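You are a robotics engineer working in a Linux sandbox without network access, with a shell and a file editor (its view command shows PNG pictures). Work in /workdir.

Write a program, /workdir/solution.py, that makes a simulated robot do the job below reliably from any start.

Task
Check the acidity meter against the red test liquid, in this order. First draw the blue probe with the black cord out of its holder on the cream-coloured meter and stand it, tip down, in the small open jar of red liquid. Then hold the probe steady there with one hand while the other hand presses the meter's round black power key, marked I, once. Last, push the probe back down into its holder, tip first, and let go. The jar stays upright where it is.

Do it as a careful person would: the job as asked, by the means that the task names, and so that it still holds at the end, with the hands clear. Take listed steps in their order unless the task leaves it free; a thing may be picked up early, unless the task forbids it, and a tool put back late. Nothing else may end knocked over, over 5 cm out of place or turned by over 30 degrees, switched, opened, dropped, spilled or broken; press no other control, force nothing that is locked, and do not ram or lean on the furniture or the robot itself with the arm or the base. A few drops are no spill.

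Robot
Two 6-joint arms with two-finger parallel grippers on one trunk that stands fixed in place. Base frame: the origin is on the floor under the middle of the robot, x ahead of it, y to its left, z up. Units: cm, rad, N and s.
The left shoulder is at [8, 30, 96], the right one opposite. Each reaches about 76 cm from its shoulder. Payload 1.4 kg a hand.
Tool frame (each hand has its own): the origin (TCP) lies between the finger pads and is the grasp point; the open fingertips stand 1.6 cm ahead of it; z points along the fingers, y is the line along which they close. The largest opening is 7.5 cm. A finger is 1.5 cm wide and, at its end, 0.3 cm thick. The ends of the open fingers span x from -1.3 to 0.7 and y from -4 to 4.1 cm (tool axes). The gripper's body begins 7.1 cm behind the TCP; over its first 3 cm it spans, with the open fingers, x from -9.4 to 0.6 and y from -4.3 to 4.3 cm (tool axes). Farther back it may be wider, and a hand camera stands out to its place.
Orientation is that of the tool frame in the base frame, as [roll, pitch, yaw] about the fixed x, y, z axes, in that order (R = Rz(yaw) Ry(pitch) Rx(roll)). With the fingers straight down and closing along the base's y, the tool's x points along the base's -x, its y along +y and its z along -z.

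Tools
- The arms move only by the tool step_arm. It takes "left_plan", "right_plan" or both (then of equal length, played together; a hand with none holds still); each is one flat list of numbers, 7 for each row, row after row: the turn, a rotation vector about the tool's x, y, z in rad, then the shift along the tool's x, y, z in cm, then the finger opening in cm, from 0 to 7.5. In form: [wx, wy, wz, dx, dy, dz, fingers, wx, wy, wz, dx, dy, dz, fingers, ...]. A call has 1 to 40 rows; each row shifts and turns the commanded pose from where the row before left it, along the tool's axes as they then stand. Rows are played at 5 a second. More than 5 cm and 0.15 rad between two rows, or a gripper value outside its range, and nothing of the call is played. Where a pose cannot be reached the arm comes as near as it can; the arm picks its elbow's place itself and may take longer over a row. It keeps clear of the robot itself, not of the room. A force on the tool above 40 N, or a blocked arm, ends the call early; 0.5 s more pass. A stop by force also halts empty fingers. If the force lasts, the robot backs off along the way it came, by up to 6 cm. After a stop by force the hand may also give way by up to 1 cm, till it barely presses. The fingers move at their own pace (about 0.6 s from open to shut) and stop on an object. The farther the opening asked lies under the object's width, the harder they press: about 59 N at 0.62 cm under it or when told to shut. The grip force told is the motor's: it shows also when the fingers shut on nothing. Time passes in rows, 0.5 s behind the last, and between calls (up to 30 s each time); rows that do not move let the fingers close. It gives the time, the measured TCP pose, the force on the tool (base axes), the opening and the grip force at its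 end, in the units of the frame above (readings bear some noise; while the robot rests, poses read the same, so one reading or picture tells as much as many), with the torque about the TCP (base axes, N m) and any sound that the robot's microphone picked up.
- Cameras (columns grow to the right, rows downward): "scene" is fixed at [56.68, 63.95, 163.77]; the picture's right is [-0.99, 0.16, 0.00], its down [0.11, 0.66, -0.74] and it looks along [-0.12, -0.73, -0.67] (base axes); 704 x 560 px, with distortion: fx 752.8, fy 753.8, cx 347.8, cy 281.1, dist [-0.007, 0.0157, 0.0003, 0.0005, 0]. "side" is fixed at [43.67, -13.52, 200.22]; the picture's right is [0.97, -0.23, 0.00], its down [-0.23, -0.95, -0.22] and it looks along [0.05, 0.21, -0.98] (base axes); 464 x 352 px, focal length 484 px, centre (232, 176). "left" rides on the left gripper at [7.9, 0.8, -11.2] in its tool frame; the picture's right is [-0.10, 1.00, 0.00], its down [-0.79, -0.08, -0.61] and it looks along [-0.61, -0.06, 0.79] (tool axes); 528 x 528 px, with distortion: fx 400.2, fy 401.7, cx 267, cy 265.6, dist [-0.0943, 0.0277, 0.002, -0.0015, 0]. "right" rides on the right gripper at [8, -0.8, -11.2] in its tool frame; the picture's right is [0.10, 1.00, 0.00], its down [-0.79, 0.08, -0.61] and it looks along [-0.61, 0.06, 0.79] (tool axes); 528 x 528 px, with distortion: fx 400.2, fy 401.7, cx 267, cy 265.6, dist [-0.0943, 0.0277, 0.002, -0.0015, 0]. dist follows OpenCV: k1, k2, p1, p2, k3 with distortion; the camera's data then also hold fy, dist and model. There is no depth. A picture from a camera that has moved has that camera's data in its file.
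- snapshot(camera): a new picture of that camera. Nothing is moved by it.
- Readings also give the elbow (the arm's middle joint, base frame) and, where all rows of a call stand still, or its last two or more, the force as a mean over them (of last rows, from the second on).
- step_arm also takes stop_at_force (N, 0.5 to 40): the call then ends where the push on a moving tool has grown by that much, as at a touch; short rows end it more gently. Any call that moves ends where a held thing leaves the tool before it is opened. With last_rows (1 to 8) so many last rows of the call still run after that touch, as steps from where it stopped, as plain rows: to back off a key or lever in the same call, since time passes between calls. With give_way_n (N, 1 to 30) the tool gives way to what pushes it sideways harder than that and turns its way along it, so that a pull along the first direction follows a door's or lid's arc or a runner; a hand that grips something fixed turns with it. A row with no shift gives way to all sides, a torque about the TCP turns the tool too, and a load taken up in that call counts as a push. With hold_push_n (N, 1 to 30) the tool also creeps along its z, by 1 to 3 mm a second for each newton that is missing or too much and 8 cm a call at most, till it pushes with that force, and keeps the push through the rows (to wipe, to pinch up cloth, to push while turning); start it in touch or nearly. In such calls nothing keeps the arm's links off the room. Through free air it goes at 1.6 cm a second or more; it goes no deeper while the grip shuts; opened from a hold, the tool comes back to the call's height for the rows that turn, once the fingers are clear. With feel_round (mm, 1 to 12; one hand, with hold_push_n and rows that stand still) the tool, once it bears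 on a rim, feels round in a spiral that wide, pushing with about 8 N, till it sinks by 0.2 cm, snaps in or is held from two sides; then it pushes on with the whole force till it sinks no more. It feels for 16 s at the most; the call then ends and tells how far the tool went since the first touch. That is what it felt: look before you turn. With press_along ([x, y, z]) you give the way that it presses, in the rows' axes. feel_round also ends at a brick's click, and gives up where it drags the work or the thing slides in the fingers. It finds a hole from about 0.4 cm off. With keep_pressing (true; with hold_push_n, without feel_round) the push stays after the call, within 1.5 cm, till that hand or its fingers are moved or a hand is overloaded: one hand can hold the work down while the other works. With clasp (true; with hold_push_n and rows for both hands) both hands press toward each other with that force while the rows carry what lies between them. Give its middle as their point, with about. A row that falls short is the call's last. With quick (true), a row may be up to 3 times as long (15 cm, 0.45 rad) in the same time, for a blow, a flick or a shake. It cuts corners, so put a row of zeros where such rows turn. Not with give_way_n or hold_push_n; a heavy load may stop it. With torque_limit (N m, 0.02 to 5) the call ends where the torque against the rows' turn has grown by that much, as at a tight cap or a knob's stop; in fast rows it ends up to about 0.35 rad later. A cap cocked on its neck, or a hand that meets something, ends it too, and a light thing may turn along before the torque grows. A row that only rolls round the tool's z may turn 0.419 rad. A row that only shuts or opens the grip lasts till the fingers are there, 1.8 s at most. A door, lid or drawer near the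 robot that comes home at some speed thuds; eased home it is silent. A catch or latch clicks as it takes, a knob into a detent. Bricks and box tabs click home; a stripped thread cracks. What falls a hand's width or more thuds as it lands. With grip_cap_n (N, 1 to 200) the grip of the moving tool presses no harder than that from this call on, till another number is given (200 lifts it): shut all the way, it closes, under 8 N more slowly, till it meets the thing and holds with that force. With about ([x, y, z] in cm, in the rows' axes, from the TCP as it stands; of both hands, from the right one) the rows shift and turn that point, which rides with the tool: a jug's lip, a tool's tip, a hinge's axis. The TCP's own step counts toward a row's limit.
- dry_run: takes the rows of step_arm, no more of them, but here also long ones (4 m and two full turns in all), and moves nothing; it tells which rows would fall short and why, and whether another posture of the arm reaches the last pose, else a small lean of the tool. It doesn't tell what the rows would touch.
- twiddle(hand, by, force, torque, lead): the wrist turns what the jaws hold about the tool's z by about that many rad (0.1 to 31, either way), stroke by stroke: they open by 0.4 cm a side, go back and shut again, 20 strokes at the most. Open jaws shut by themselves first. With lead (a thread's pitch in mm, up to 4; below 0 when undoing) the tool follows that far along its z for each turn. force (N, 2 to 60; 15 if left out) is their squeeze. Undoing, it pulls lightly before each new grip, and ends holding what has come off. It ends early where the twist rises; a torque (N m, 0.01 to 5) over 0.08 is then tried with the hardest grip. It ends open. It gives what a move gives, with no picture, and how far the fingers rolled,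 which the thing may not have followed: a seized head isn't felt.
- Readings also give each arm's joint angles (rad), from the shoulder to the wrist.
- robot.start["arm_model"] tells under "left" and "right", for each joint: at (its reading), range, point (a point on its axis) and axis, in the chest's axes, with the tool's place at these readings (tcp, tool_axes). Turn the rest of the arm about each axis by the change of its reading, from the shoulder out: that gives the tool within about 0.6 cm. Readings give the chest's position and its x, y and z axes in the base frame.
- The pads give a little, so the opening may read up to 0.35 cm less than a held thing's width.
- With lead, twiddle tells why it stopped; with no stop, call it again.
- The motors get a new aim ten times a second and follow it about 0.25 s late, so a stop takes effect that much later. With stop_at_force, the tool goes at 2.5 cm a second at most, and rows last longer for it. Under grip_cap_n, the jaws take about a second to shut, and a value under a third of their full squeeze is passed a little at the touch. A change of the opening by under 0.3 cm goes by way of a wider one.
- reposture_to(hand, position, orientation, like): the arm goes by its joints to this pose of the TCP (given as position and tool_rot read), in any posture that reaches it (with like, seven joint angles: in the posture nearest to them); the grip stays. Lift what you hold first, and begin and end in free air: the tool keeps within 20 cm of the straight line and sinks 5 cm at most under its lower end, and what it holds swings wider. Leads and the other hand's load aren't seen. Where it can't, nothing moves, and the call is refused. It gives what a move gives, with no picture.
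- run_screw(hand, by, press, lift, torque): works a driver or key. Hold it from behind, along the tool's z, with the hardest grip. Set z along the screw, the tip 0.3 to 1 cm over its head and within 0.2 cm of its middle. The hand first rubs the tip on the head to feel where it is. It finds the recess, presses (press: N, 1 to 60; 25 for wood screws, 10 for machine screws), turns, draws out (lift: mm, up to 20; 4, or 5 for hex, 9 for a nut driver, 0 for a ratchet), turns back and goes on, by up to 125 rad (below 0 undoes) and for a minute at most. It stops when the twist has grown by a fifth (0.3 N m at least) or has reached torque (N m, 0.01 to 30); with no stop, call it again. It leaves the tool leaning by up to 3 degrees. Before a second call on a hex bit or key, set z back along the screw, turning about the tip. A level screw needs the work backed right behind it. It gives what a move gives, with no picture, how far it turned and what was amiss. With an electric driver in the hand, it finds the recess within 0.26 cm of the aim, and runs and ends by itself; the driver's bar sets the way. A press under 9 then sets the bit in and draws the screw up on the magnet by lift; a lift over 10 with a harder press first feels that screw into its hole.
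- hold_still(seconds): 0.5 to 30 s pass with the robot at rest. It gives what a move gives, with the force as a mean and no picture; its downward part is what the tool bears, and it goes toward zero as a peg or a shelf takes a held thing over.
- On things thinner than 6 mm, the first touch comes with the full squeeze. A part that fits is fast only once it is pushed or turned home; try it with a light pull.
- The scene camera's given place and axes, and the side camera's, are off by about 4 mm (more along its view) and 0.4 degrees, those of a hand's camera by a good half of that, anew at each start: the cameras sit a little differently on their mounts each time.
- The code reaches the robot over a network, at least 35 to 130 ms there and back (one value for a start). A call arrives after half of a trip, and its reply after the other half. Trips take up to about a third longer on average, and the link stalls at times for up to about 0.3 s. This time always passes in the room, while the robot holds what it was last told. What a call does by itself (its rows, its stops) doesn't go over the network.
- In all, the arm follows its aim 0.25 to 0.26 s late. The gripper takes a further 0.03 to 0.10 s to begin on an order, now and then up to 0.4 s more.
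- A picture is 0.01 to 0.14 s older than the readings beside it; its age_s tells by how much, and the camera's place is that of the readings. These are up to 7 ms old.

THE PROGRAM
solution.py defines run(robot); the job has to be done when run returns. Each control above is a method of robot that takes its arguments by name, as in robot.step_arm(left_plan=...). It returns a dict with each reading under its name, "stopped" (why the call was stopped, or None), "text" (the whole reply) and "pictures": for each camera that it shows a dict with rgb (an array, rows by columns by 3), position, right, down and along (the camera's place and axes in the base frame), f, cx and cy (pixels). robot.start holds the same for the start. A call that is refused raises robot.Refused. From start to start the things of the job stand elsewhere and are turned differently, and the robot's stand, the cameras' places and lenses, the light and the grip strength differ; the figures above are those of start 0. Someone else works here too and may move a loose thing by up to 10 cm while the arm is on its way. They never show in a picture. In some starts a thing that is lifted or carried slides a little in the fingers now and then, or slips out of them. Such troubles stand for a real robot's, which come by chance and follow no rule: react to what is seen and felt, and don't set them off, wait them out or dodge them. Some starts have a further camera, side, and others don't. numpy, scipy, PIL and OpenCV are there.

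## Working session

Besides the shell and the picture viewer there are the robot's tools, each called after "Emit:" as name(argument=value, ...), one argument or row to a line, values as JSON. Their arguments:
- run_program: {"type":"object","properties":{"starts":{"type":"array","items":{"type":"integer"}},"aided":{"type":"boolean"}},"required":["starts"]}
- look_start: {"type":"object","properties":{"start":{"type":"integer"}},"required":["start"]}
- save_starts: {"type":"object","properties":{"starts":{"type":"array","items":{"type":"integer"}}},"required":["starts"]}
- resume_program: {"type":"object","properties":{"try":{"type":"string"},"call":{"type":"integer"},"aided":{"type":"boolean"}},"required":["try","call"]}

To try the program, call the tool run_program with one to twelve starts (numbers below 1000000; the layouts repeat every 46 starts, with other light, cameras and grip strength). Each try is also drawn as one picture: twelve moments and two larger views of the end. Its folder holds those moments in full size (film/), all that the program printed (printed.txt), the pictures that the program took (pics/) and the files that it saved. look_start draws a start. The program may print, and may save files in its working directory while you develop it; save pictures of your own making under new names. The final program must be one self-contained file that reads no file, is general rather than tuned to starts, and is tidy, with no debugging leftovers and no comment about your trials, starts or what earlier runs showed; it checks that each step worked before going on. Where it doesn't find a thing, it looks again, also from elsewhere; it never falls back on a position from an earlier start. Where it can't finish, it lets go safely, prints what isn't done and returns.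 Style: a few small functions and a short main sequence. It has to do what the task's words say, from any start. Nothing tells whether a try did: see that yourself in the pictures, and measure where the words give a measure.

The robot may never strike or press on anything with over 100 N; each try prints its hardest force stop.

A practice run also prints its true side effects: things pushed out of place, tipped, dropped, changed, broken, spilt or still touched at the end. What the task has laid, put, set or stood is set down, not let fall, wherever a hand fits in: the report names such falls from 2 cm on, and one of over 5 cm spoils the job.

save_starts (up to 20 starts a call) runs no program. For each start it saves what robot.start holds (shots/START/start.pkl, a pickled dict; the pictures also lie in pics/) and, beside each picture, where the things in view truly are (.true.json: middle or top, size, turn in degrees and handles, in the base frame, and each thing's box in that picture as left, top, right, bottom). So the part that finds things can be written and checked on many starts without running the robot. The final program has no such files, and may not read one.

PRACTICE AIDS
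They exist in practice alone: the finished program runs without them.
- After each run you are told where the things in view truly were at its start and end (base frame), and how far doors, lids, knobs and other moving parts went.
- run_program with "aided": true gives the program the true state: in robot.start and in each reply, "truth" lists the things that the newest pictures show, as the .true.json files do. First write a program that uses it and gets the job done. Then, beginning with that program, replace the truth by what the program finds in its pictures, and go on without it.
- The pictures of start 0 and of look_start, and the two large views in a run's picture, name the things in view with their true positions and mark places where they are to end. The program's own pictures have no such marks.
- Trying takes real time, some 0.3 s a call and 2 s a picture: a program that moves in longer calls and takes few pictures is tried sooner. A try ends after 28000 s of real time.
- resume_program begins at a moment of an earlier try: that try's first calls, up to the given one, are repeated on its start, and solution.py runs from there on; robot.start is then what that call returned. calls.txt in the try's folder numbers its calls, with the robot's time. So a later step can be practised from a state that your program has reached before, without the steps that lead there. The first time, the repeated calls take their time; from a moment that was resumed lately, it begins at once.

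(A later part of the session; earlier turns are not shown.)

```bash
cd /workdir && cat src/c_arm.py src/z_debug.py
```

```text
# ---------------------------------------------------------------- one arm

LOWEST = np.array([-2.5, -1.53, 0.34, -1.53, -1.53, -2.05])
HIGHEST = np.array([2.5, 2.05, 3.05, 1.53, 1.53, 2.05])
FRICTION = np.radians([0.15, 0.55, 0.45, 0.4, 0.22, 0.15])  # by this the joints trail their command
UPPER, FORE, CRANK = 26.4, np.hypot(6, 24.5), np.arctan2(6, 24.5)
WIDE, AJAR = 7.5, 4.5

# Balls (x, y, z, radius) that stand for a finger, the hand's body and the forearm.
FINGER_BALLS = np.array([(0.2, 0.2, 1, 0.8), (-0.7, 0.3, -0.7, 1.5), (-1.6, 0.5, -3, 2.3),
                         (-1.8, 0.3, -5.8, 2.6), (-6.5, 0.3, -5.8, 2.9)])
HAND_BALLS = np.array([(x, y, -7.5, 2.8) for x in (-2, -7) for y in (-2, 2)]
                      + [(-4.4, 0, z, 3.4) for z in (-11.5, -15, -18)] + [(-10.5, 0, -16.6, 4)]
                      + [(x, 0, -11.8, 1.3) for x in (1, 3.2, 5.3)])
FOREARM_BALLS = np.array([(0, 0, 0, 5), (-6, 0, 6, 4), (-6, 0, 12, 3.5), (-6, 0, 18, 3.5), (-6, 0, 24.5, 4.5)])
PROBE_BALLS = np.array([(0, 0, z, 0.6) for z in (0.6, 3, 6, 9)] + [(0, 0, z, 1.3) for z in (11.5, 14, 17)])


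def pitched(pitch):
    """A hand that points along x and down by pitch, its camera below it."""
    return about(Y, np.pi / 2 + pitch)


def place_balls(pose, balls):
    centres = apply(pose, balls[:, :3])
    return np.concatenate([centres, np.broadcast_to(balls[:, 3:], centres.shape[:-1] + (1,))], -1)


class Arm:
    """Kinematics, calibration and motion of one arm. Joint angles are as the motors read them."""

    def __init__(self, robot, name, side):
        self.robot, self.name, self.side = robot, name, side
        self.base = np.array([6, 30 * side, 96.0])
        self.bias, self.sightings = np.zeros(9), []  # errors of the six joints and of the base
        self.opening, self.held = WIDE, None  # held: the probe's pose in the tool frame
        self.read(robot.start)
        self.sent, self.aim = self.reading, self.q
        self.mount = self.given_mount = np.linalg.inv(self.reading) @ View(robot.start['pictures'][name], 0).pose
        self.home = self.joints(frame((24, 40 * side, 115)) @ about(Z, 0.3 * side) @ pitched(1.0))[0]

    def read(self, reply):
        axes = Rotation.from_euler('xyz', reply[self.name + '_tool_rot']).as_matrix()
        self.gap = reply[self.name + '_opening']
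        self.note(frame(reply[self.name + '_position'], axes))

    def note(self, reading):
        self.reading, self.q = reading, self.joints(reading, np.zeros(9))[0]

    def links(self, q=None, bias=None):
        """Poses of the forearm and the tool."""
        bias = self.bias if bias is None else bias
        a = np.moveaxis((self.q if q is None else q) + bias[:6], -1, 0)
        forearm = (frame(self.base + bias[6:]) @ about(Z, a[0]) @ frame(2 * X) @ about(Y, a[1])
                   @ frame(UPPER * Z) @ about(Y, a[2]))
        return forearm, (forearm @ frame((-6, 0, 24.5)) @ about(Y, a[3]) @ frame(7.4 * Z)
                         @ about(X, a[4]) @ about(Z, a[5]) @ frame((4.4, 0, 16.63)))

    def tool(self, q=None, bias=None):
        return self.links(q, bias)[1]

    def joints(self, tool, bias=None):
        """Joint angles for tool poses, and the reach to spare in cm (negative where out of reach)."""
        bias = self.bias if bias is None else bias
        x, y, z = np.moveaxis(apply(tool, (-4.4, 0, -16.63)) - self.base - bias[6:], -1, 0)
        swing = np.arctan2(y, x)
        m = about(Z, -swing) @ tool
        slope = (np.arctan2(m[..., 0, 2], m[..., 2, 2]) + 1.5) % (2 * np.pi) - 1.5
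        r, z = np.hypot(x, y) - 2 - 7.4 * np.sin(slope), z - 7.4 * np.cos(slope)
        bend = np.arccos(np.clip((r * r + z * z - UPPER ** 2 - FORE ** 2) / (2 * UPPER * FORE), -1, 1))
        bend = np.maximum(bend, LOWEST[2] + bias[2] - CRANK)
        lift = np.arctan2(r, z) - np.arctan2(FORE * np.sin(bend), UPPER + FORE * np.cos(bend))
        q = np.stack([swing, lift, bend + CRANK, slope - lift - bend - CRANK, -np.arcsin(m[..., 1, 2].clip(-1, 1)),
                      np.arctan2(m[..., 1, 0], m[..., 1, 1])], -1) - bias[:6]
        free = np.minimum(np.delete(q - LOWEST, 2, -1).min(-1), (HIGHEST - q).min(-1))
        return q, np.minimum(UPPER + FORE - 0.1 - np.hypot(r, z), 15 * free)

    def heading(self, place):
        return np.arctan2(*(place - self.base)[1::-1])

    def balls(self, q=None, laden=False):
        forearm, tool = self.links(q)
        finger = FINGER_BALLS + (0, self.opening / 2 if self.held is None else 0.75, 0, 0)
        hand = [finger, finger * (1, -1, 1, 1), HAND_BALLS]
        if laden and self.held is not None:
            hand.append(place_balls(self.held, PROBE_BALLS[:4]))
        hand.append([(8, 0.8 * self.side, -11.7, 1.75)])
        return np.concatenate([place_balls(forearm, FOREARM_BALLS), place_balls(tool, np.vstack(hand))], -2)

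    def calibrate(self, camera, marks):
        """Refit the arm's errors, given where its camera truly is now, as judged by these marks."""
        self.sightings.append((self.q, apply(np.linalg.inv(camera), marks), marks))
        q, seen, marks = map(np.array, zip(*self.sightings))
        weights = np.r_[np.full(len(q) - 1, 1.5), 5.0][:, None, None]

        def misses(bias):
            errors = weights * (apply(self.tool(q, bias) @ self.mount, seen) - marks)
            return np.r_[errors.ravel(), bias[:6] / 0.04, bias[6:] / (0.8, 0.8, 0.4)]
        self.bias = least_squares(misses, self.bias).x

    def send(self, aims, rest=2, **options):
        """Command joint angles row by row; gives the reply's text."""
        rows = []
        for aim in aims:
            self.aim = np.clip(aim, LOWEST - 0.02, HIGHEST)
            pose = self.tool(self.aim, np.zeros(9))
            step, self.sent = np.linalg.inv(self.sent) @ pose, pose
            rows.append(np.r_[Rotation.from_matrix(step[:3, :3]).as_rotvec(), step[:3, 3], self.opening])
        rows += [np.r_[np.zeros(6), self.opening]] * rest
        for k in range(0, len(rows), 40):
            reply = self.robot.step_arm(**{self.name + '_plan': np.ravel(rows[k:k + 40]).tolist()}, **options)
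            self.read(reply)
            if reply['stopped'] or 'out of reach' in reply['text']:
                self.sent, self.aim = self.reading, self.q
                raise Trouble(f"the {self.name} arm was stopped: {reply['stopped'] or 'out of reach'}")
        return reply['text']

    def follow(self, path, pace):
        """Go smoothly through joint angles at about pace cm a row, commanding ahead by the friction."""
        path = np.vstack([self.q, path])
        moved = np.linalg.norm(np.diff(self.tool(path)[:, :3, 3], axis=0), axis=1)
        way = np.r_[0, np.cumsum(np.maximum(moved, 35 * np.linalg.norm(np.diff(path, axis=0), axis=1)) + 1e-6)]
        times = (1 - np.cos(np.linspace(0, np.pi, int(1.6 * way[-1] / pace) + 3))) / 2 * way[-1]
        path = np.column_stack([np.interp(times, way, joint) for joint in path.T])
        lag, aims = self.aim - self.q, []
        for q, step in zip(path[1:], np.diff(path, axis=0)):
            lag = lag + (np.sign(step) * FRICTION - lag) * np.minimum(1, 2 * abs(step) / FRICTION)
            aims.append(q + lag)
        self.send(aims)

    def glide(self, goal, pace=1.2):
        """Go straight to a tool pose."""
        here = self.tool()
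        step = np.linalg.inv(here) @ goal
        x = np.r_[step[:3, 3], Rotation.from_matrix(step[:3, :3]).as_rotvec()]
        self.follow(self.joints(here @ nudge(np.outer(np.linspace(0, 1, 9)[1:], x)))[0], pace)

    def steer(self, point, goal, joints, axes, share=1.0):
        """Shift the command of some joints, so as to bring a point of the tool to its goal along some axes."""
        places = apply(self.tool(self.q + TWITCHES), point)
        slopes, step = (places[1:] - places[0]).T / TWITCHES.max(), np.zeros(6)
        miss = share * (goal - places[0])[axes]
        step[joints] = np.linalg.lstsq(slopes[np.ix_(axes, joints)], miss, rcond=None)[0]
        return self.send(self.aim + np.outer(np.linspace(0, 1, int(np.linalg.norm(miss) / 0.4) + 3)[1:], step))

    def centre(self, point, goal, within=0.1):
        """Bring a point that hangs below the wrist over a goal. The wrist does it, as it sticks least."""
        for _ in range(10):
            if np.hypot(*(apply(self.tool(), point) - goal)[:2]) > within:
                self.steer(point, goal, [3, 4], [0, 1], 0.7)

    def lower(self, by):
        """Command the tool down by the shoulder alone: near the bench that leaves its place as it is."""
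        return self.steer(0 * Z, self.tool()[:3, 3] - by * Z, [1], [2])

    def bears(self):
        """Whether something holds the tool up against its command."""
        return (self.aim - self.q)[1] > 3.3 * FRICTION[1]

    def level(self, point, height, within=0.35):
        """Bring a point of the tool to a height, or as far down as it will go."""
        for _ in range(8):
            miss = apply(self.tool(), point)[2] - height
            if miss < -within or miss > within and not self.bears():
                self.lower(np.clip(0.7 * miss, -3, 0.6))

    def fingers(self, opening):
        self.opening = opening
        self.send([], rest=6, grip_cap_n=35)

# ================================================================ practice logging
import pickle, time, traceback, functools
np.set_printoptions(precision=2, suppress=True, linewidth=200)
_log = open('log.txt', 'w'); _S = dict(depth=0, truth={}, O=None, cell=None, t=0, n=0, fits=[])
def LOG(*a): print(f"{_S['n']:3d} {_S['t']:5.0f}", '  ' * _S['depth'], *a, file=_log, flush=True)
class Proxy:
    def __init__(s, r): s.r = r; s.start = r.start; s.note(r.start)
    def note(s, rep):
        _S['t'] = rep.get('time_s', _S['t'])
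        for t in rep.get('truth') or []:
            _S['truth'][t['name']] = t
            if _S['O'] is None and t['name'] == 'meter probe': _S['O'] = np.array(t['centre']) * (1, 1, 0) + (0, 0, 90)
        for l in rep.get('text', '').split('\n'):
            if any(w in l.lower() for w in ('sound', 'click', 'thud', 'beep', 'reach', 'stop', 'left the', 'slip', 'clear of')): LOG('TEXT', l[:300])
    def __getattr__(s, k):
        def f(*a, **kw):
            _S['n'] += 1; rep = getattr(s.r, k)(*a, **kw); s.note(rep); return rep
        return f
def _rel(p): return p - _S['m0'] if 'm0' in _S else p
def _true(n):
    t = _S['truth'].get(n)
    return '' if t is None or _S['O'] is None else f"TRUE {np.array(t['centre']) - _S['O']} tilt {t.get('tilt')}"
def _wrap(owner, name, after=None, show=True):
    f = owner[name] if isinstance(owner, dict) else getattr(owner, name)
    @functools.wraps(f)
    def g(*a, **kw):
        if show: LOG(name, *[x.name for x in a if isinstance(x, Arm)])
        _S['depth'] += show
        try: r = f(*a, **kw)
        except Trouble as e:
            if not getattr(e, 'told', 0): LOG('TROUBLE', e); e.told = 1
            raise
        finally: _S['depth'] -= show
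        if after: after(r, *a, **kw)
        return r
    owner.__setitem__(name, g) if isinstance(owner, dict) else setattr(owner, name, g)
def _located(r, views, shape, *a, **kw):
    if shape is PROBE and len(views) > 1: LOG('probe', _rel(apply(r[0], 7.5 * Z)), 'tip', _rel(r[0][:3, 3]), 'tilt', round(np.degrees(np.arccos(min(1, r[0][2, 2]))), 1), r[1], _true('meter probe'))
    if shape is FINGERS: LOG('fingers', r[1])
    _S['share'] = r[1]
    if shape is JAR: _S['jshare'] = r[1]
def _yp(t): return np.degrees(Rotation.from_matrix(t[:3, :3]).as_euler('ZYZ')).round() - (0, 90, 0)
def _cal(r, arm, cam, marks):
    LOG('calib', arm.name, _S['share'], 'before', _S['pre'], np.degrees(arm.bias[:6]).round(1), arm.bias[6:])
_c0 = Arm.calibrate
def _c1(arm, cam, marks):
    _S['pre'] = apply(arm.tool() @ arm.mount @ np.linalg.inv(cam), marks.mean(0)) - marks.mean(0); _c0(arm, cam, marks)
Arm.calibrate = _c1
def _state(arm): return (_rel(arm.tool()[:3, 3] if arm.held is None else apply(arm.tool(), arm.held[:3, 3])), _yp(arm.tool()), 'lag', np.degrees(arm.aim - arm.q).round(1), 'gap', arm.gap)
def _played(r, arm, path, *a, **kw): LOG('  follow', arm.name[0], *_state(arm), 'err', (arm.tool() - arm.tool(path[-1]))[:3, 3])
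def _steered(r, arm, point, goal, joints, *a, **kw): LOG('   steer', arm.name[0], joints, *_state(arm))
def _fm(r, c, views):
    d = c.meter[:3, 3] - _S.setdefault('m0', c.meter[:3, 3].copy())
    if np.linalg.norm(d - _S.get('md', 0)) > 0.08: LOG('METER', d, round(float(np.degrees(np.arctan2(c.meter[1, 0], c.meter[0, 0]))), 1)); _S['md'] = d
_G = globals()
for _n in ('survey choose_carrier take let_go draw stand_in_jar change_hands press_key lift_from_jar put_back line_up poke rescue pick_up stow').split():
    if _n in _G: _wrap(_G, _n)
_wrap(_G, 'locate', _located, False)
_wrap(_G, 'find_jar', lambda r, *a: LOG('jar', None if r is None else _rel(r[:3, 3])[:2], _S.get('jshare'), _true('red buffer jar')), False)
_wrap(Cell, '__init__', lambda r, c, *a: _S.update(cell=c), False)
_wrap(Cell, 'choose', lambda r, c, arm, *a, **k: LOG('  choose', arm.name[0], r[1], 'cost', round(r[2], 1), 'gap', c.clearance(arm, arm.joints(r[0])[0], False).min().round(1), 'spare', arm.joints(r[0])[1].min().round(1)), False)
_wrap(Cell, 'watch'); _wrap(Arm, 'calibrate', _cal, False); _wrap(Arm, 'follow', _played, False); _wrap(Arm, 'steer', _steered, False); _wrap(Cell, 'follow_meter', _fm, False)
_wrap(Arm, 'fingers', lambda r, arm, o: LOG('  gap', arm.name[0], arm.gap), False)
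_run = run
def run(robot):
    try: _run(Proxy(robot))
    except Exception as e:
        LOG(traceback.format_exc()); print('EXC', repr(e)[:200])
```

```bash
cd /workdir && cat src/d_job.py
```

```text
# ---------------------------------------------------------------- the work cell

# Boxes (least and greatest corner, in the meter's frame) that the arms keep out of: the bench, the meter
# and its holder, and room for what stands to the right, to the left and behind.
KEEP_OUT = np.array([[(-41, -150, -50), (90, 150, 0)], [(-1, -1, 0), (1, 1, HOLDER_RIM)],
                     [(-7, -13, 0), (7, -2, 3.3)], [(-2.5, -13, 0), (7, -2, 5.2)], [(1.5, -13, 0), (7, -2, 7)],
                     [(-11, -90, 0), (90, -18.5, 11)], [(-10, -90, 0), (90, -25, 20)],
                     [(-22, -90, 0), (90, -38, 30)], [(-35, -90, 0), (90, -50, 36)],
                     [(-11, 9, 0), (90, 90, 6)], [(-27, 38, 0), (90, 90, 10)], [(9, -90, 0), (90, 90, 25)]])
JAR_BALLS = np.array([(0, 0, z, 2.6) for z in (1.5, 3.7, 5.9)])


class Cell:
    """What is known of the bench, and moves of the arms that keep clear of it."""

    def __init__(self, robot):
        self.robot, self.left, self.right = robot, Arm(robot, 'left', 1), Arm(robot, 'right', -1)
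        self.meter = self.jar = self.probe = None  # probe: its pose while no hand holds it
        self.fixed = {name: None for name in ('scene', 'side') if name in robot.start['pictures']}

    def other(self, arm):
        return self.right if arm is self.left else self.left

    def clearance(self, arm, q, travelling):
        """The gap round each ball of an arm. The probe counts only while the arm travels."""
        balls, near = arm.balls(q, travelling), [self.other(arm).balls(laden=True) + (0, 0, 0, 0.7)]
        if self.jar is not None:
            near.append(place_balls(self.jar, JAR_BALLS))
        if travelling and self.probe is not None:
            near.append(place_balls(self.probe, PROBE_BALLS))
        near, centres = np.vstack(near), balls[..., :3].reshape(-1, 3)
        local, gaps = apply(np.linalg.inv(self.meter), centres), (cdist(centres, near[:, :3]) - near[:, 3]).min(1)
        for low, high in KEEP_OUT:
            gaps = np.minimum(gaps, np.linalg.norm(local - local.clip(low, high), axis=1))
        return gaps.reshape(balls.shape[:-1]) - balls[..., 3]

    def choose(self, arm, poses, spread, wish=lambda x: 0, travelling=False):
        """The offsets x within +-spread whose tool poses(x) are best reached and clear, and their cost."""
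        def rate(x):
            q, spare = arm.joints(poses(x))
            gaps = self.clearance(arm, q, travelling)
            tight = (np.maximum(0, 3.5 + 1.5 * travelling - gaps) ** 2).sum(-1) + 8 * np.maximum(0, 1.5 - spare) ** 2
            barred = np.maximum(0, np.maximum(0.4 - gaps.min(-1), -spare)).max(-1)
            return tight.max(-1) + 300 * barred + 2 * ((x / spread) ** 2).sum(-1) + wish(x), barred
        spread = np.array(spread) + 1e-6
        x = search(lambda x: rate(x)[0], spread, 400, 5)
        cost, barred = rate(x[None])
        if barred[0] > 0.2:
            raise Trouble(f'the {arm.name} arm has no room there')
        return poses(x[None])[0], x, cost[0]

    def travel(self, arm, goal):
        """Go to joint angles by a curve that keeps clear of everything."""
        t = np.linspace(0, 1, 21)[1:, None]
        bulges = np.hstack([t * (1 - t) ** 2, t ** 2 * (1 - t)]) * 6.75

        def path(x):
            return np.clip(arm.q + t * (goal - arm.q) + bulges @ x.reshape(-1, 2, 6), LOWEST, HIGHEST)

        def cost(x):
            gaps = self.clearance(arm, path(x), True)
            return (np.maximum(0, 4 - gaps) ** 3).sum((1, 2)) + 60 * (x ** 2).sum(1)
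        x = np.zeros((1, 12))
        if cost(x)[0] > 5:
            x = search(cost, np.array([0.3, 0.5, 0.5, 0.5, 0.3, 0.2] * 2), 200, 5)[None]
        gaps = self.clearance(arm, np.vstack([arm.q, path(x)[0]]), True).min(-1)
        if gaps.min() < min(0.3, gaps[0] - 0.2, gaps[-1] - 0.2):
            raise Trouble(f'the {arm.name} arm finds no free way')
        arm.follow(path(x)[0], 4 if arm.held is None else 2.5)

    def go(self, arm, tool):
        self.travel(arm, arm.joints(tool)[0])

    def rest(self, arm):
        if abs(arm.q - arm.home).max() > 0.1:
            self.travel(arm, arm.home)

    def watch(self, arm, points, aside=0.0):
        """Bring a hand's camera to where it sees the points; `aside` asks for another direction."""
        if arm.opening != WIDE:
            arm.fingers(WIDE)
        middle, far = points.mean(0), self.other(arm).balls()

        def poses(x):
            eye = (frame(middle) @ about(Z, arm.heading(middle) + x[:, 0]) @ about(Y, 0.45 + x[:, 1])
                   @ frame(np.outer(-28 - x[:, 2], X)))
            return (eye @ about(Z, x[:, 3]) @ pitched(0.35 + x[:, 4]) @ frame(-arm.mount[:3, 3]))[:, None]

        def unseen(x):
            tool = poses(x)[:, 0]
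            into = np.linalg.inv(tool @ arm.mount)
            rays, own = apply(into, points), arm.balls(arm.joints(tool)[0])[:, :-4]
            balls = np.concatenate([own, np.broadcast_to(far, (len(x),) + far.shape)], 1)
            centres = apply(into, balls[..., :3])
            along = np.einsum('npi,nbi->npb', unit(rays), centres).clip(0, np.linalg.norm(rays, axis=2)[..., None])
            miss = np.linalg.norm(along[..., None] * unit(rays)[:, :, None] - centres[:, None], axis=3)
            hidden = (balls[:, None, :, 3] + 0.3 - miss).max(2).clip(0, 1)
            outside = ((abs(rays[..., :2]).max(2) / rays[..., 2].clip(1) - 0.56) * 8).clip(0, 3)
            return 40 * (hidden + outside).mean(1) + 15 * (x[:, 0] - aside) ** 2 * bool(aside)
        self.go(arm, self.choose(arm, poses, [1.0, 0.4, 12, 0.4, 0.3], unseen, travelling=True)[0][0])

    def hand_view(self, arm):
        """A picture from a hand. Where it shows the meter, the arm is calibrated by it."""
        view, first = View(self.robot.snapshot(camera=arm.name)['pictures'][arm.name], 0.2), not arm.sightings
        arm.note(view.pose @ np.linalg.inv(arm.given_mount))
        view.pose = arm.tool() @ arm.mount
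        if first:
            tool, (share,) = locate([view], FINGERS, arm.tool(), [0.8, 0.8, 0.8, 0, 0, 0])
            if share > 0.6:
                arm.mount = np.linalg.inv(tool) @ view.pose
        if self.meter is not None and register(view, self.meter, *((2.5, 0.11) if first else (0.6, 0.025))):
            arm.calibrate(view.pose, apply(self.meter, CASE))
        return view

    def fixed_views(self):
        views = []
        for name, known in self.fixed.items():
            view = View(self.robot.snapshot(camera=name)['pictures'][name], 0.7)
            if known is not None:
                view.pose, view.doubt = known, 0.07
            views.append(view)
        return views

    def follow_meter(self, views):
        """Keep the meter's place up to date, and correct new fixed cameras by it."""
        sure = [view for view in views if view.doubt < 0.1]
        for shift, angle in ((0.5, 0.03), (12, 0.5)) if sure else ():
            meter, shares = locate(sure, METER, self.meter, [shift, shift, 0, 0, 0, angle], -7 * Y, int(1500 * shift))
            if shares.max() > SURE:
                if self.probe is not None and np.hypot(*(self.probe - self.meter)[:2, 3]) < 1:
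                    self.probe = meter @ np.linalg.inv(self.meter) @ self.probe
                self.meter = meter
                break
        for name, view in zip(self.fixed, views):
            if self.fixed[name] is None and register(view, self.meter, 1.2, 0.016):
                self.fixed[name] = view.pose

    def look(self, *arms):
        """New pictures from these hands and the fixed cameras; the places of meter and jar are kept up to date."""
        views = self.fixed_views()
        self.follow_meter(views)
        views = [self.hand_view(arm) for arm in arms] + views
        if self.jar is not None:
            jar = find_jar(views, self.jar, 12)
            self.jar_seen, self.jar = jar is not None, self.jar if jar is None else jar
        return views


# ---------------------------------------------------------------- the steps

def find_meter(views):
    fits = []
    for view in views:
        rough = locate([view], PROBE, frame((70, 0, BENCH + HOLDER_FLOOR)), [20, 35, 0, 0, 0, 0], count=20000)[0]
        fits.append(locate([view], METER, rough @ frame(-HOLDER_FLOOR * Z), [2, 2, 0, 0, 0, 1.0]))
        fits.append(locate([view], METER, frame((70, 0, BENCH)), [20, 35, 0, 0, 0, 0.8], -7 * Y, 40000))
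    meter, (share,) = max(fits, key=lambda fit: fit[1][0])
    return meter if share > 0.5 else None


def survey(cell):
    """Find the meter and the jar, and calibrate both arms on the meter."""
    for arm in (cell.left, cell.right):
        rise = max(0, BENCH + 12 - arm.reading[2, 3])
        arm.follow([arm.joints(frame((-0.3 * rise, 0, rise)) @ arm.reading)[0], arm.home], 4)
    cell.meter = find_meter(cell.fixed_views())
    if cell.meter is None:
        raise Trouble('the meter is not to be seen')
    cell.probe = cell.meter @ frame(HOLDER_FLOOR * Z)
    cell.jar = find_jar(cell.look(), cell.meter @ frame(-22 * X), 32)
    if cell.jar is None:
        raise Trouble('the jar is not to be seen')
    for arm in (cell.left, cell.right):
        for aside in (-0.3, 0.3):
            cell.watch(arm, apply(cell.meter, np.vstack([CASE, DISPLAY])), aside)
            cell.look(arm)
        if not arm.sightings:
            raise Trouble(f'the {arm.name} camera does not find the meter')
        cell.rest(arm)


def grip(spin, pitch, depth):
    """The tool's pose on the probe's cap, in the probe's frame; depth: the cap's place along the fingers."""
    return about(Z, spin) @ frame(GRIP * Z) @ pitched(pitch) @ frame(np.multiply.outer(-depth, Z))


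def holder_path(cell, arm, spin, lean, depths):
    """Probe poses at depths in the holder. It leans towards the arm by a share of the holder's play."""
    inside = np.maximum(depths, 0) / 2
    tilt = abs(lean[:, None]) * np.minimum(0.16, 0.22 / (inside + 0.01))
    return (frame(cell.meter[:3, 3] + np.outer(HOLDER_RIM - inside, Z)) @ about(Z, arm.heading(cell.meter[:3, 3]))
            @ about(Y, -tilt) @ about(Z, spin[:, None]) @ frame(np.outer(inside - depths, Z)))


DEPTHS = np.array([-1.3, 0.3, 1.8, 3.5, 5.3, HOLDER_RIM - HOLDER_FLOOR])


def choose_carrier(cell):
    """The hand that takes the probe out and back, and its grip. The left is best: the key is on the right."""
    options = []
    for arm, handicap in ((cell.left, 0), (cell.right, 14)):
        def poses(x):
            return holder_path(cell, arm, x[:, 0], x[:, 1], DEPTHS) @ grip(0, 0.2 + x[:, 2], 0.3 + x[:, 3])[:, None]
        try:
            _, x, cost = cell.choose(arm, poses, [0.6, 1, 0.45, 0.6])
            options.append((cost + handicap, arm, (0.2 + x[2], 0.3 + x[3])))
        except Trouble:
            pass
    if not options:
        raise Trouble('the holder is out of reach')
    return min(options, key=lambda option: option[0])[1:]


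def see_probe(views, guess, spread, pivot):
    """The probe's pose, from at least two pictures."""
    pose, shares = locate(views, PROBE, guess, spread, pivot * Z, 6000)
    if np.sort(shares)[-2] < 0.15 or shares.max() < 0.25:
        raise Trouble('the probe is not to be seen')
    return pose


def see_held(cell, arm):
    """Measure how the probe lies in the hand."""
    views = cell.look(arm, cell.other(arm))
    if arm.gap < 0.7:
        raise Trouble('the probe is not in the hand')
    pose = see_probe(views, arm.tool() @ arm.held, [1.2, 0.8, 2.5, 0.15, 0.35, 0], GRIP)
    arm.held = np.linalg.inv(arm.tool()) @ pose
    return pose


def take(cell, arm, style):
    """Grasp the standing probe by its cap."""
    def plan():
        axis = cell.probe[:3, 2]
        probe = frame(cell.probe[:3, 3]) @ turn(unit(np.cross(Z, axis)) * np.arccos(axis[2].clip(-1, 1)))

        def poses(x):
            held = grip(arm.heading(probe[:3, 3]) + x[:, 0], *style)
            return (probe @ held)[:, None] @ frame(np.outer([-6, -3, 0], Z))
        return cell.choose(arm, poses, [1.0])[0]
    arm.fingers(AJAR)
    for _ in range(4):
        expected = apply(cell.probe, GRIP * Z)
        cell.go(arm, plan()[0])
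        views = cell.look(arm, cell.other(arm))
        views[0].doubt = 0.03
        cell.probe = see_probe(views, cell.probe, [1, 1, 0.6, 0.1, 0.1, 0], 4)
        if np.linalg.norm(apply(cell.probe, GRIP * Z) - expected) < 1.5:
            break
    on = plan()[-1]
    arm.glide(on)
    arm.level(0 * Z, on[2, 3])
    arm.fingers(0)
    if not 1.0 < arm.gap < 1.8:
        raise Trouble('the fingers missed the probe')
    arm.held, cell.probe = np.linalg.inv(grip(0, *style)), None


def let_go(cell, arm):
    cell.probe, arm.held = arm.tool() @ arm.held, None
    arm.fingers(AJAR)
    arm.glide(arm.tool() @ frame(-8 * Z))


def draw(cell, arm):
    """Draw the probe up out of its holder."""
    forward = (arm.tool() @ arm.held)[:3, 0]
    spin = np.arctan2(forward[1], forward[0]) - arm.heading(cell.meter[:3, 3])
    path = cell.choose(arm, lambda x: holder_path(cell, arm, spin + x[:, 0], x[:, 1], DEPTHS[::-1])
                       @ np.linalg.inv(arm.held), [0, 1])[0]
    arm.follow(arm.joints(path[1:])[0], 1.0)
    arm.level(arm.held[:3, 3], BENCH + HOLDER_RIM + 1.6, 0.6)
    if see_held(cell, arm)[2, 3] < BENCH + HOLDER_RIM + 0.2:
        raise Trouble('the probe has not come out of its holder')


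def jar_path(cell, arm, heights):
    """Tool poses that hold the probe in the jar's middle, its tip at these heights."""
    def poses(x):
        stand = (frame(cell.jar[:3, 3] + 3.5 * Z) @ about(Z, arm.heading(cell.jar[:3, 3]) + x[:, 0])
                 @ about(Y, x[:, 1]) @ frame(-3.5 * Z) @ np.linalg.inv(arm.held))
        return frame(np.outer(heights, Z)) @ stand[:, None]
    return cell.choose(arm, poses, [1.0, 0.18])[0]


def mast(place, top):
    """Points up a column, for a camera to keep in sight."""
    return place + np.array([(x, y, z) for z in np.linspace(0, top, 4) for x, y in ((1, 1), (-1, -1))])


def stand_in_jar(cell, arm):
    """Carry the probe over the jar and lower it to the jar's floor."""
    helper, heights = cell.other(arm), (JAR_RIM + 2, 5, JAR_FLOOR + 0.2)
    for _ in range(5):
        place = cell.jar[:3, 3]
        if np.linalg.norm((arm.tool() @ arm.held)[:2, 3] - place[:2]) > 3:
            cell.rest(helper)
        over = jar_path(cell, arm, heights)[0]
        cell.go(arm, over)
        arm.level(arm.held[:3, 3], BENCH + heights[0], 0.7)
        cell.watch(helper, mast(place, 15))
        tip = see_held(cell, arm)[:3, 3]
        if cell.jar_seen and np.linalg.norm((tip - cell.jar[:3, 3])[:2]) < 1.5:
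            break
    else:
        raise Trouble('the probe does not come over the jar')
    over, halfway, down = jar_path(cell, arm, heights)
    arm.follow(arm.joints(np.array([over, halfway, down]))[0], 0.9)
    arm.level(arm.held[:3, 3], BENCH + JAR_FLOOR - 0.2, 0.2)
    check_in_jar(cell, see_held(cell, arm))


def check_in_jar(cell, probe):
    tip = probe[:3, 3] - cell.jar[:3, 3]
    if np.hypot(*tip[:2]) > 2 or tip[2] > 1.6:
        raise Trouble('the probe does not stand in the jar')


def change_hands(cell, giver, taker, style):
    """Leave the probe standing in the jar and take it with the other hand."""
    let_go(cell, giver)
    cell.probe = see_probe(cell.look(giver, taker), cell.jar @ frame(JAR_FLOOR * Z), [1, 1, 0.4, 0.45, 0.45, 0], 3.5)
    check_in_jar(cell, cell.probe)
    take(cell, taker, style)
    over, down = jar_path(cell, taker, (JAR_FLOOR + 0.5, JAR_FLOOR - 0.2))
    taker.glide(over, 0.7)


def writing(cell, arm):
    """The share of the meter's display that is dark, as a hand's camera sees it."""
    cell.watch(arm, apply(cell.meter, np.vstack([CASE, DISPLAY])))
    view = cell.look(arm)[0]
    grid = np.stack(np.meshgrid(np.linspace(3.4, 6.1, 30), np.linspace(-6, 1, 70), 0), -1)[:, :, 0]
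    light = cv2.remap(view.tones['light'], view.project(cell.meter @ FACE, grid).astype('f4'), None, cv2.INTER_LINEAR)
    return np.mean(light < 0.65 * np.median(light))


def poke(cell, arm):
    """Press once on the power key with the shut fingers; tells whether it clicked."""
    corners = np.array([(x, y, 1.7) for x in (-0.2, 0.75) for y in (-0.2, 0.2)])

    def lowest(hand):
        weights = np.exp(-apply(hand, corners) @ (cell.meter @ FACE)[:3, 2] / 0.1)
        return weights @ corners / weights.sum(-1, keepdims=True)

    def poses(x):
        hand = about(Z, arm.heading(key) + x[:, 0]) @ pitched(0.75 + x[:, 1]) @ about(Z, x[:, 2])
        return frame(key + np.outer((5, 2, 0.9), Z)) @ (hand @ frame(-lowest(hand)))[:, None]
    arm.fingers(0)
    for _ in range(4):
        key = apply(cell.meter, FACE[:3, 3])
        far, near, _ = cell.choose(arm, poses, [0.9, 0.45, 0.9])[0]
        cell.go(arm, far)
        cell.look(arm)
        if np.linalg.norm(apply(cell.meter, FACE[:3, 3]) - key) < 0.4:
            break
    key, end = apply(cell.meter, FACE[:3, 3]), lowest(frame(axes=near[:3, :3]))
    arm.glide(near)
    arm.centre(end, key)
    for _ in range(16):
        clicked = 'click' in arm.lower(0.4)
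        LOG('press', apply(np.linalg.inv(cell.meter @ FACE) @ arm.tool(), end), clicked)
        if clicked or (arm.aim - arm.q)[1] > 5 * FRICTION[1]:
            break
    arm.lower(-6)
    return clicked


def press_key(cell, arm):
    before = writing(cell, arm)
    for _ in range(3):
        clicked = poke(cell, arm)
        after = writing(cell, arm)
        LOG('display', before, after)
        if clicked or after > before + 0.04:
            return
    raise Trouble('the power key does not answer')


def lift_from_jar(cell, arm):
    tip = (arm.tool() @ arm.held)[:3, 3]
    arm.glide(frame((BENCH + JAR_RIM + 2.5 - tip[2]) * Z) @ arm.tool())


def holder_plan(cell, arm):
    return cell.choose(arm, lambda x: holder_path(cell, arm, x[:, 0], x[:, 1], DEPTHS) @ np.linalg.inv(arm.held),
                       [0.5, 1])[0]


def in_holder(cell, probe):
    """How far the probe's axis is off the holder's at the rim, and how deep its tip lies under the rim."""
    tip, axis = probe[:3, 3] - apply(cell.meter, HOLDER_RIM * Z), probe[:3, 2]
    return np.hypot(*(tip - axis * min(tip[2], 0) / axis[2])[:2]), -tip[2]


def line_up(cell, arm, aside):
    """Bring the probe's tip right over the holder's mouth."""
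    helper, off, tilt = cell.other(arm), np.inf, 0
    for _ in range(8):
        if off > 2:
            cell.rest(helper)
            cell.go(arm, frame(0.5 * Z) @ holder_plan(cell, arm)[0])
            cell.watch(helper, np.vstack([apply(cell.meter, CASE), mast(cell.meter[:3, 3] + 8 * Z, 8)]), aside)
        else:
            if off > 0.7 or tilt > 0.06:
                arm.glide(frame(0.4 * Z) @ over)
            arm.centre(arm.held[:3, 3], cell.meter[:3, 3], 0.08)
        arm.level(arm.held[:3, 3], BENCH + HOLDER_RIM + 1.4, 0.6)
        probe = see_held(cell, arm)
        (off, depth), over = in_holder(cell, probe), holder_plan(cell, arm)[0]
        tilt = np.linalg.norm(probe[:3, 2] - (over @ arm.held)[:3, 2])
        if off < 0.2 and tilt < 0.06:
            return
    if off > 0.4:
        raise Trouble('the probe does not come over its holder')


def put_back(cell, arm):
    """Carry the probe to its holder and push it down in."""
    for aside in (0, -0.4, 0.4):
        line_up(cell, arm, aside)
        arm.level(arm.held[:3, 3], BENCH + HOLDER_RIM - 1.7)
        off, depth = in_holder(cell, see_held(cell, arm))
        LOG('inserted', off, depth)
        if off < 0.6 and depth > 0.8:
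            break
        arm.level(arm.held[:3, 3], BENCH + HOLDER_RIM + 1.4)
    else:
        raise Trouble('the probe does not go into its holder')
    arm.follow(arm.joints(holder_plan(cell, arm)[3:])[0], 0.8)
    arm.level(arm.held[:3, 3], BENCH)
    off, depth = in_holder(cell, see_held(cell, arm))
    LOG('home', off, depth)
    if off > 0.6 or depth < DEPTHS[-1] - 0.5:
        raise Trouble('the probe does not go home')
    arm.lower(-0.7)
    let_go(cell, arm)
    cell.rest(arm)
    cell.rest(cell.other(arm))


def run(robot):
    cell = Cell(robot)
    survey(cell)
    carrier, style = choose_carrier(cell)
    cell.watch(cell.other(carrier), np.vstack([apply(cell.meter, CASE), mast(cell.meter[:3, 3] + 8 * Z, 8)]), 0.4 * carrier.side)
    take(cell, carrier, style)
    draw(cell, carrier)
    stand_in_jar(cell, carrier)
    if carrier is cell.right:
        change_hands(cell, cell.right, cell.left, (0.2, 0.3))
    press_key(cell, cell.right)
    if carrier is cell.right:
        cell.watch(cell.right, mast(cell.jar[:3, 3], 13))
        change_hands(cell, cell.left, cell.right, style)
    lift_from_jar(cell, carrier)
    put_back(cell, carrier)
```

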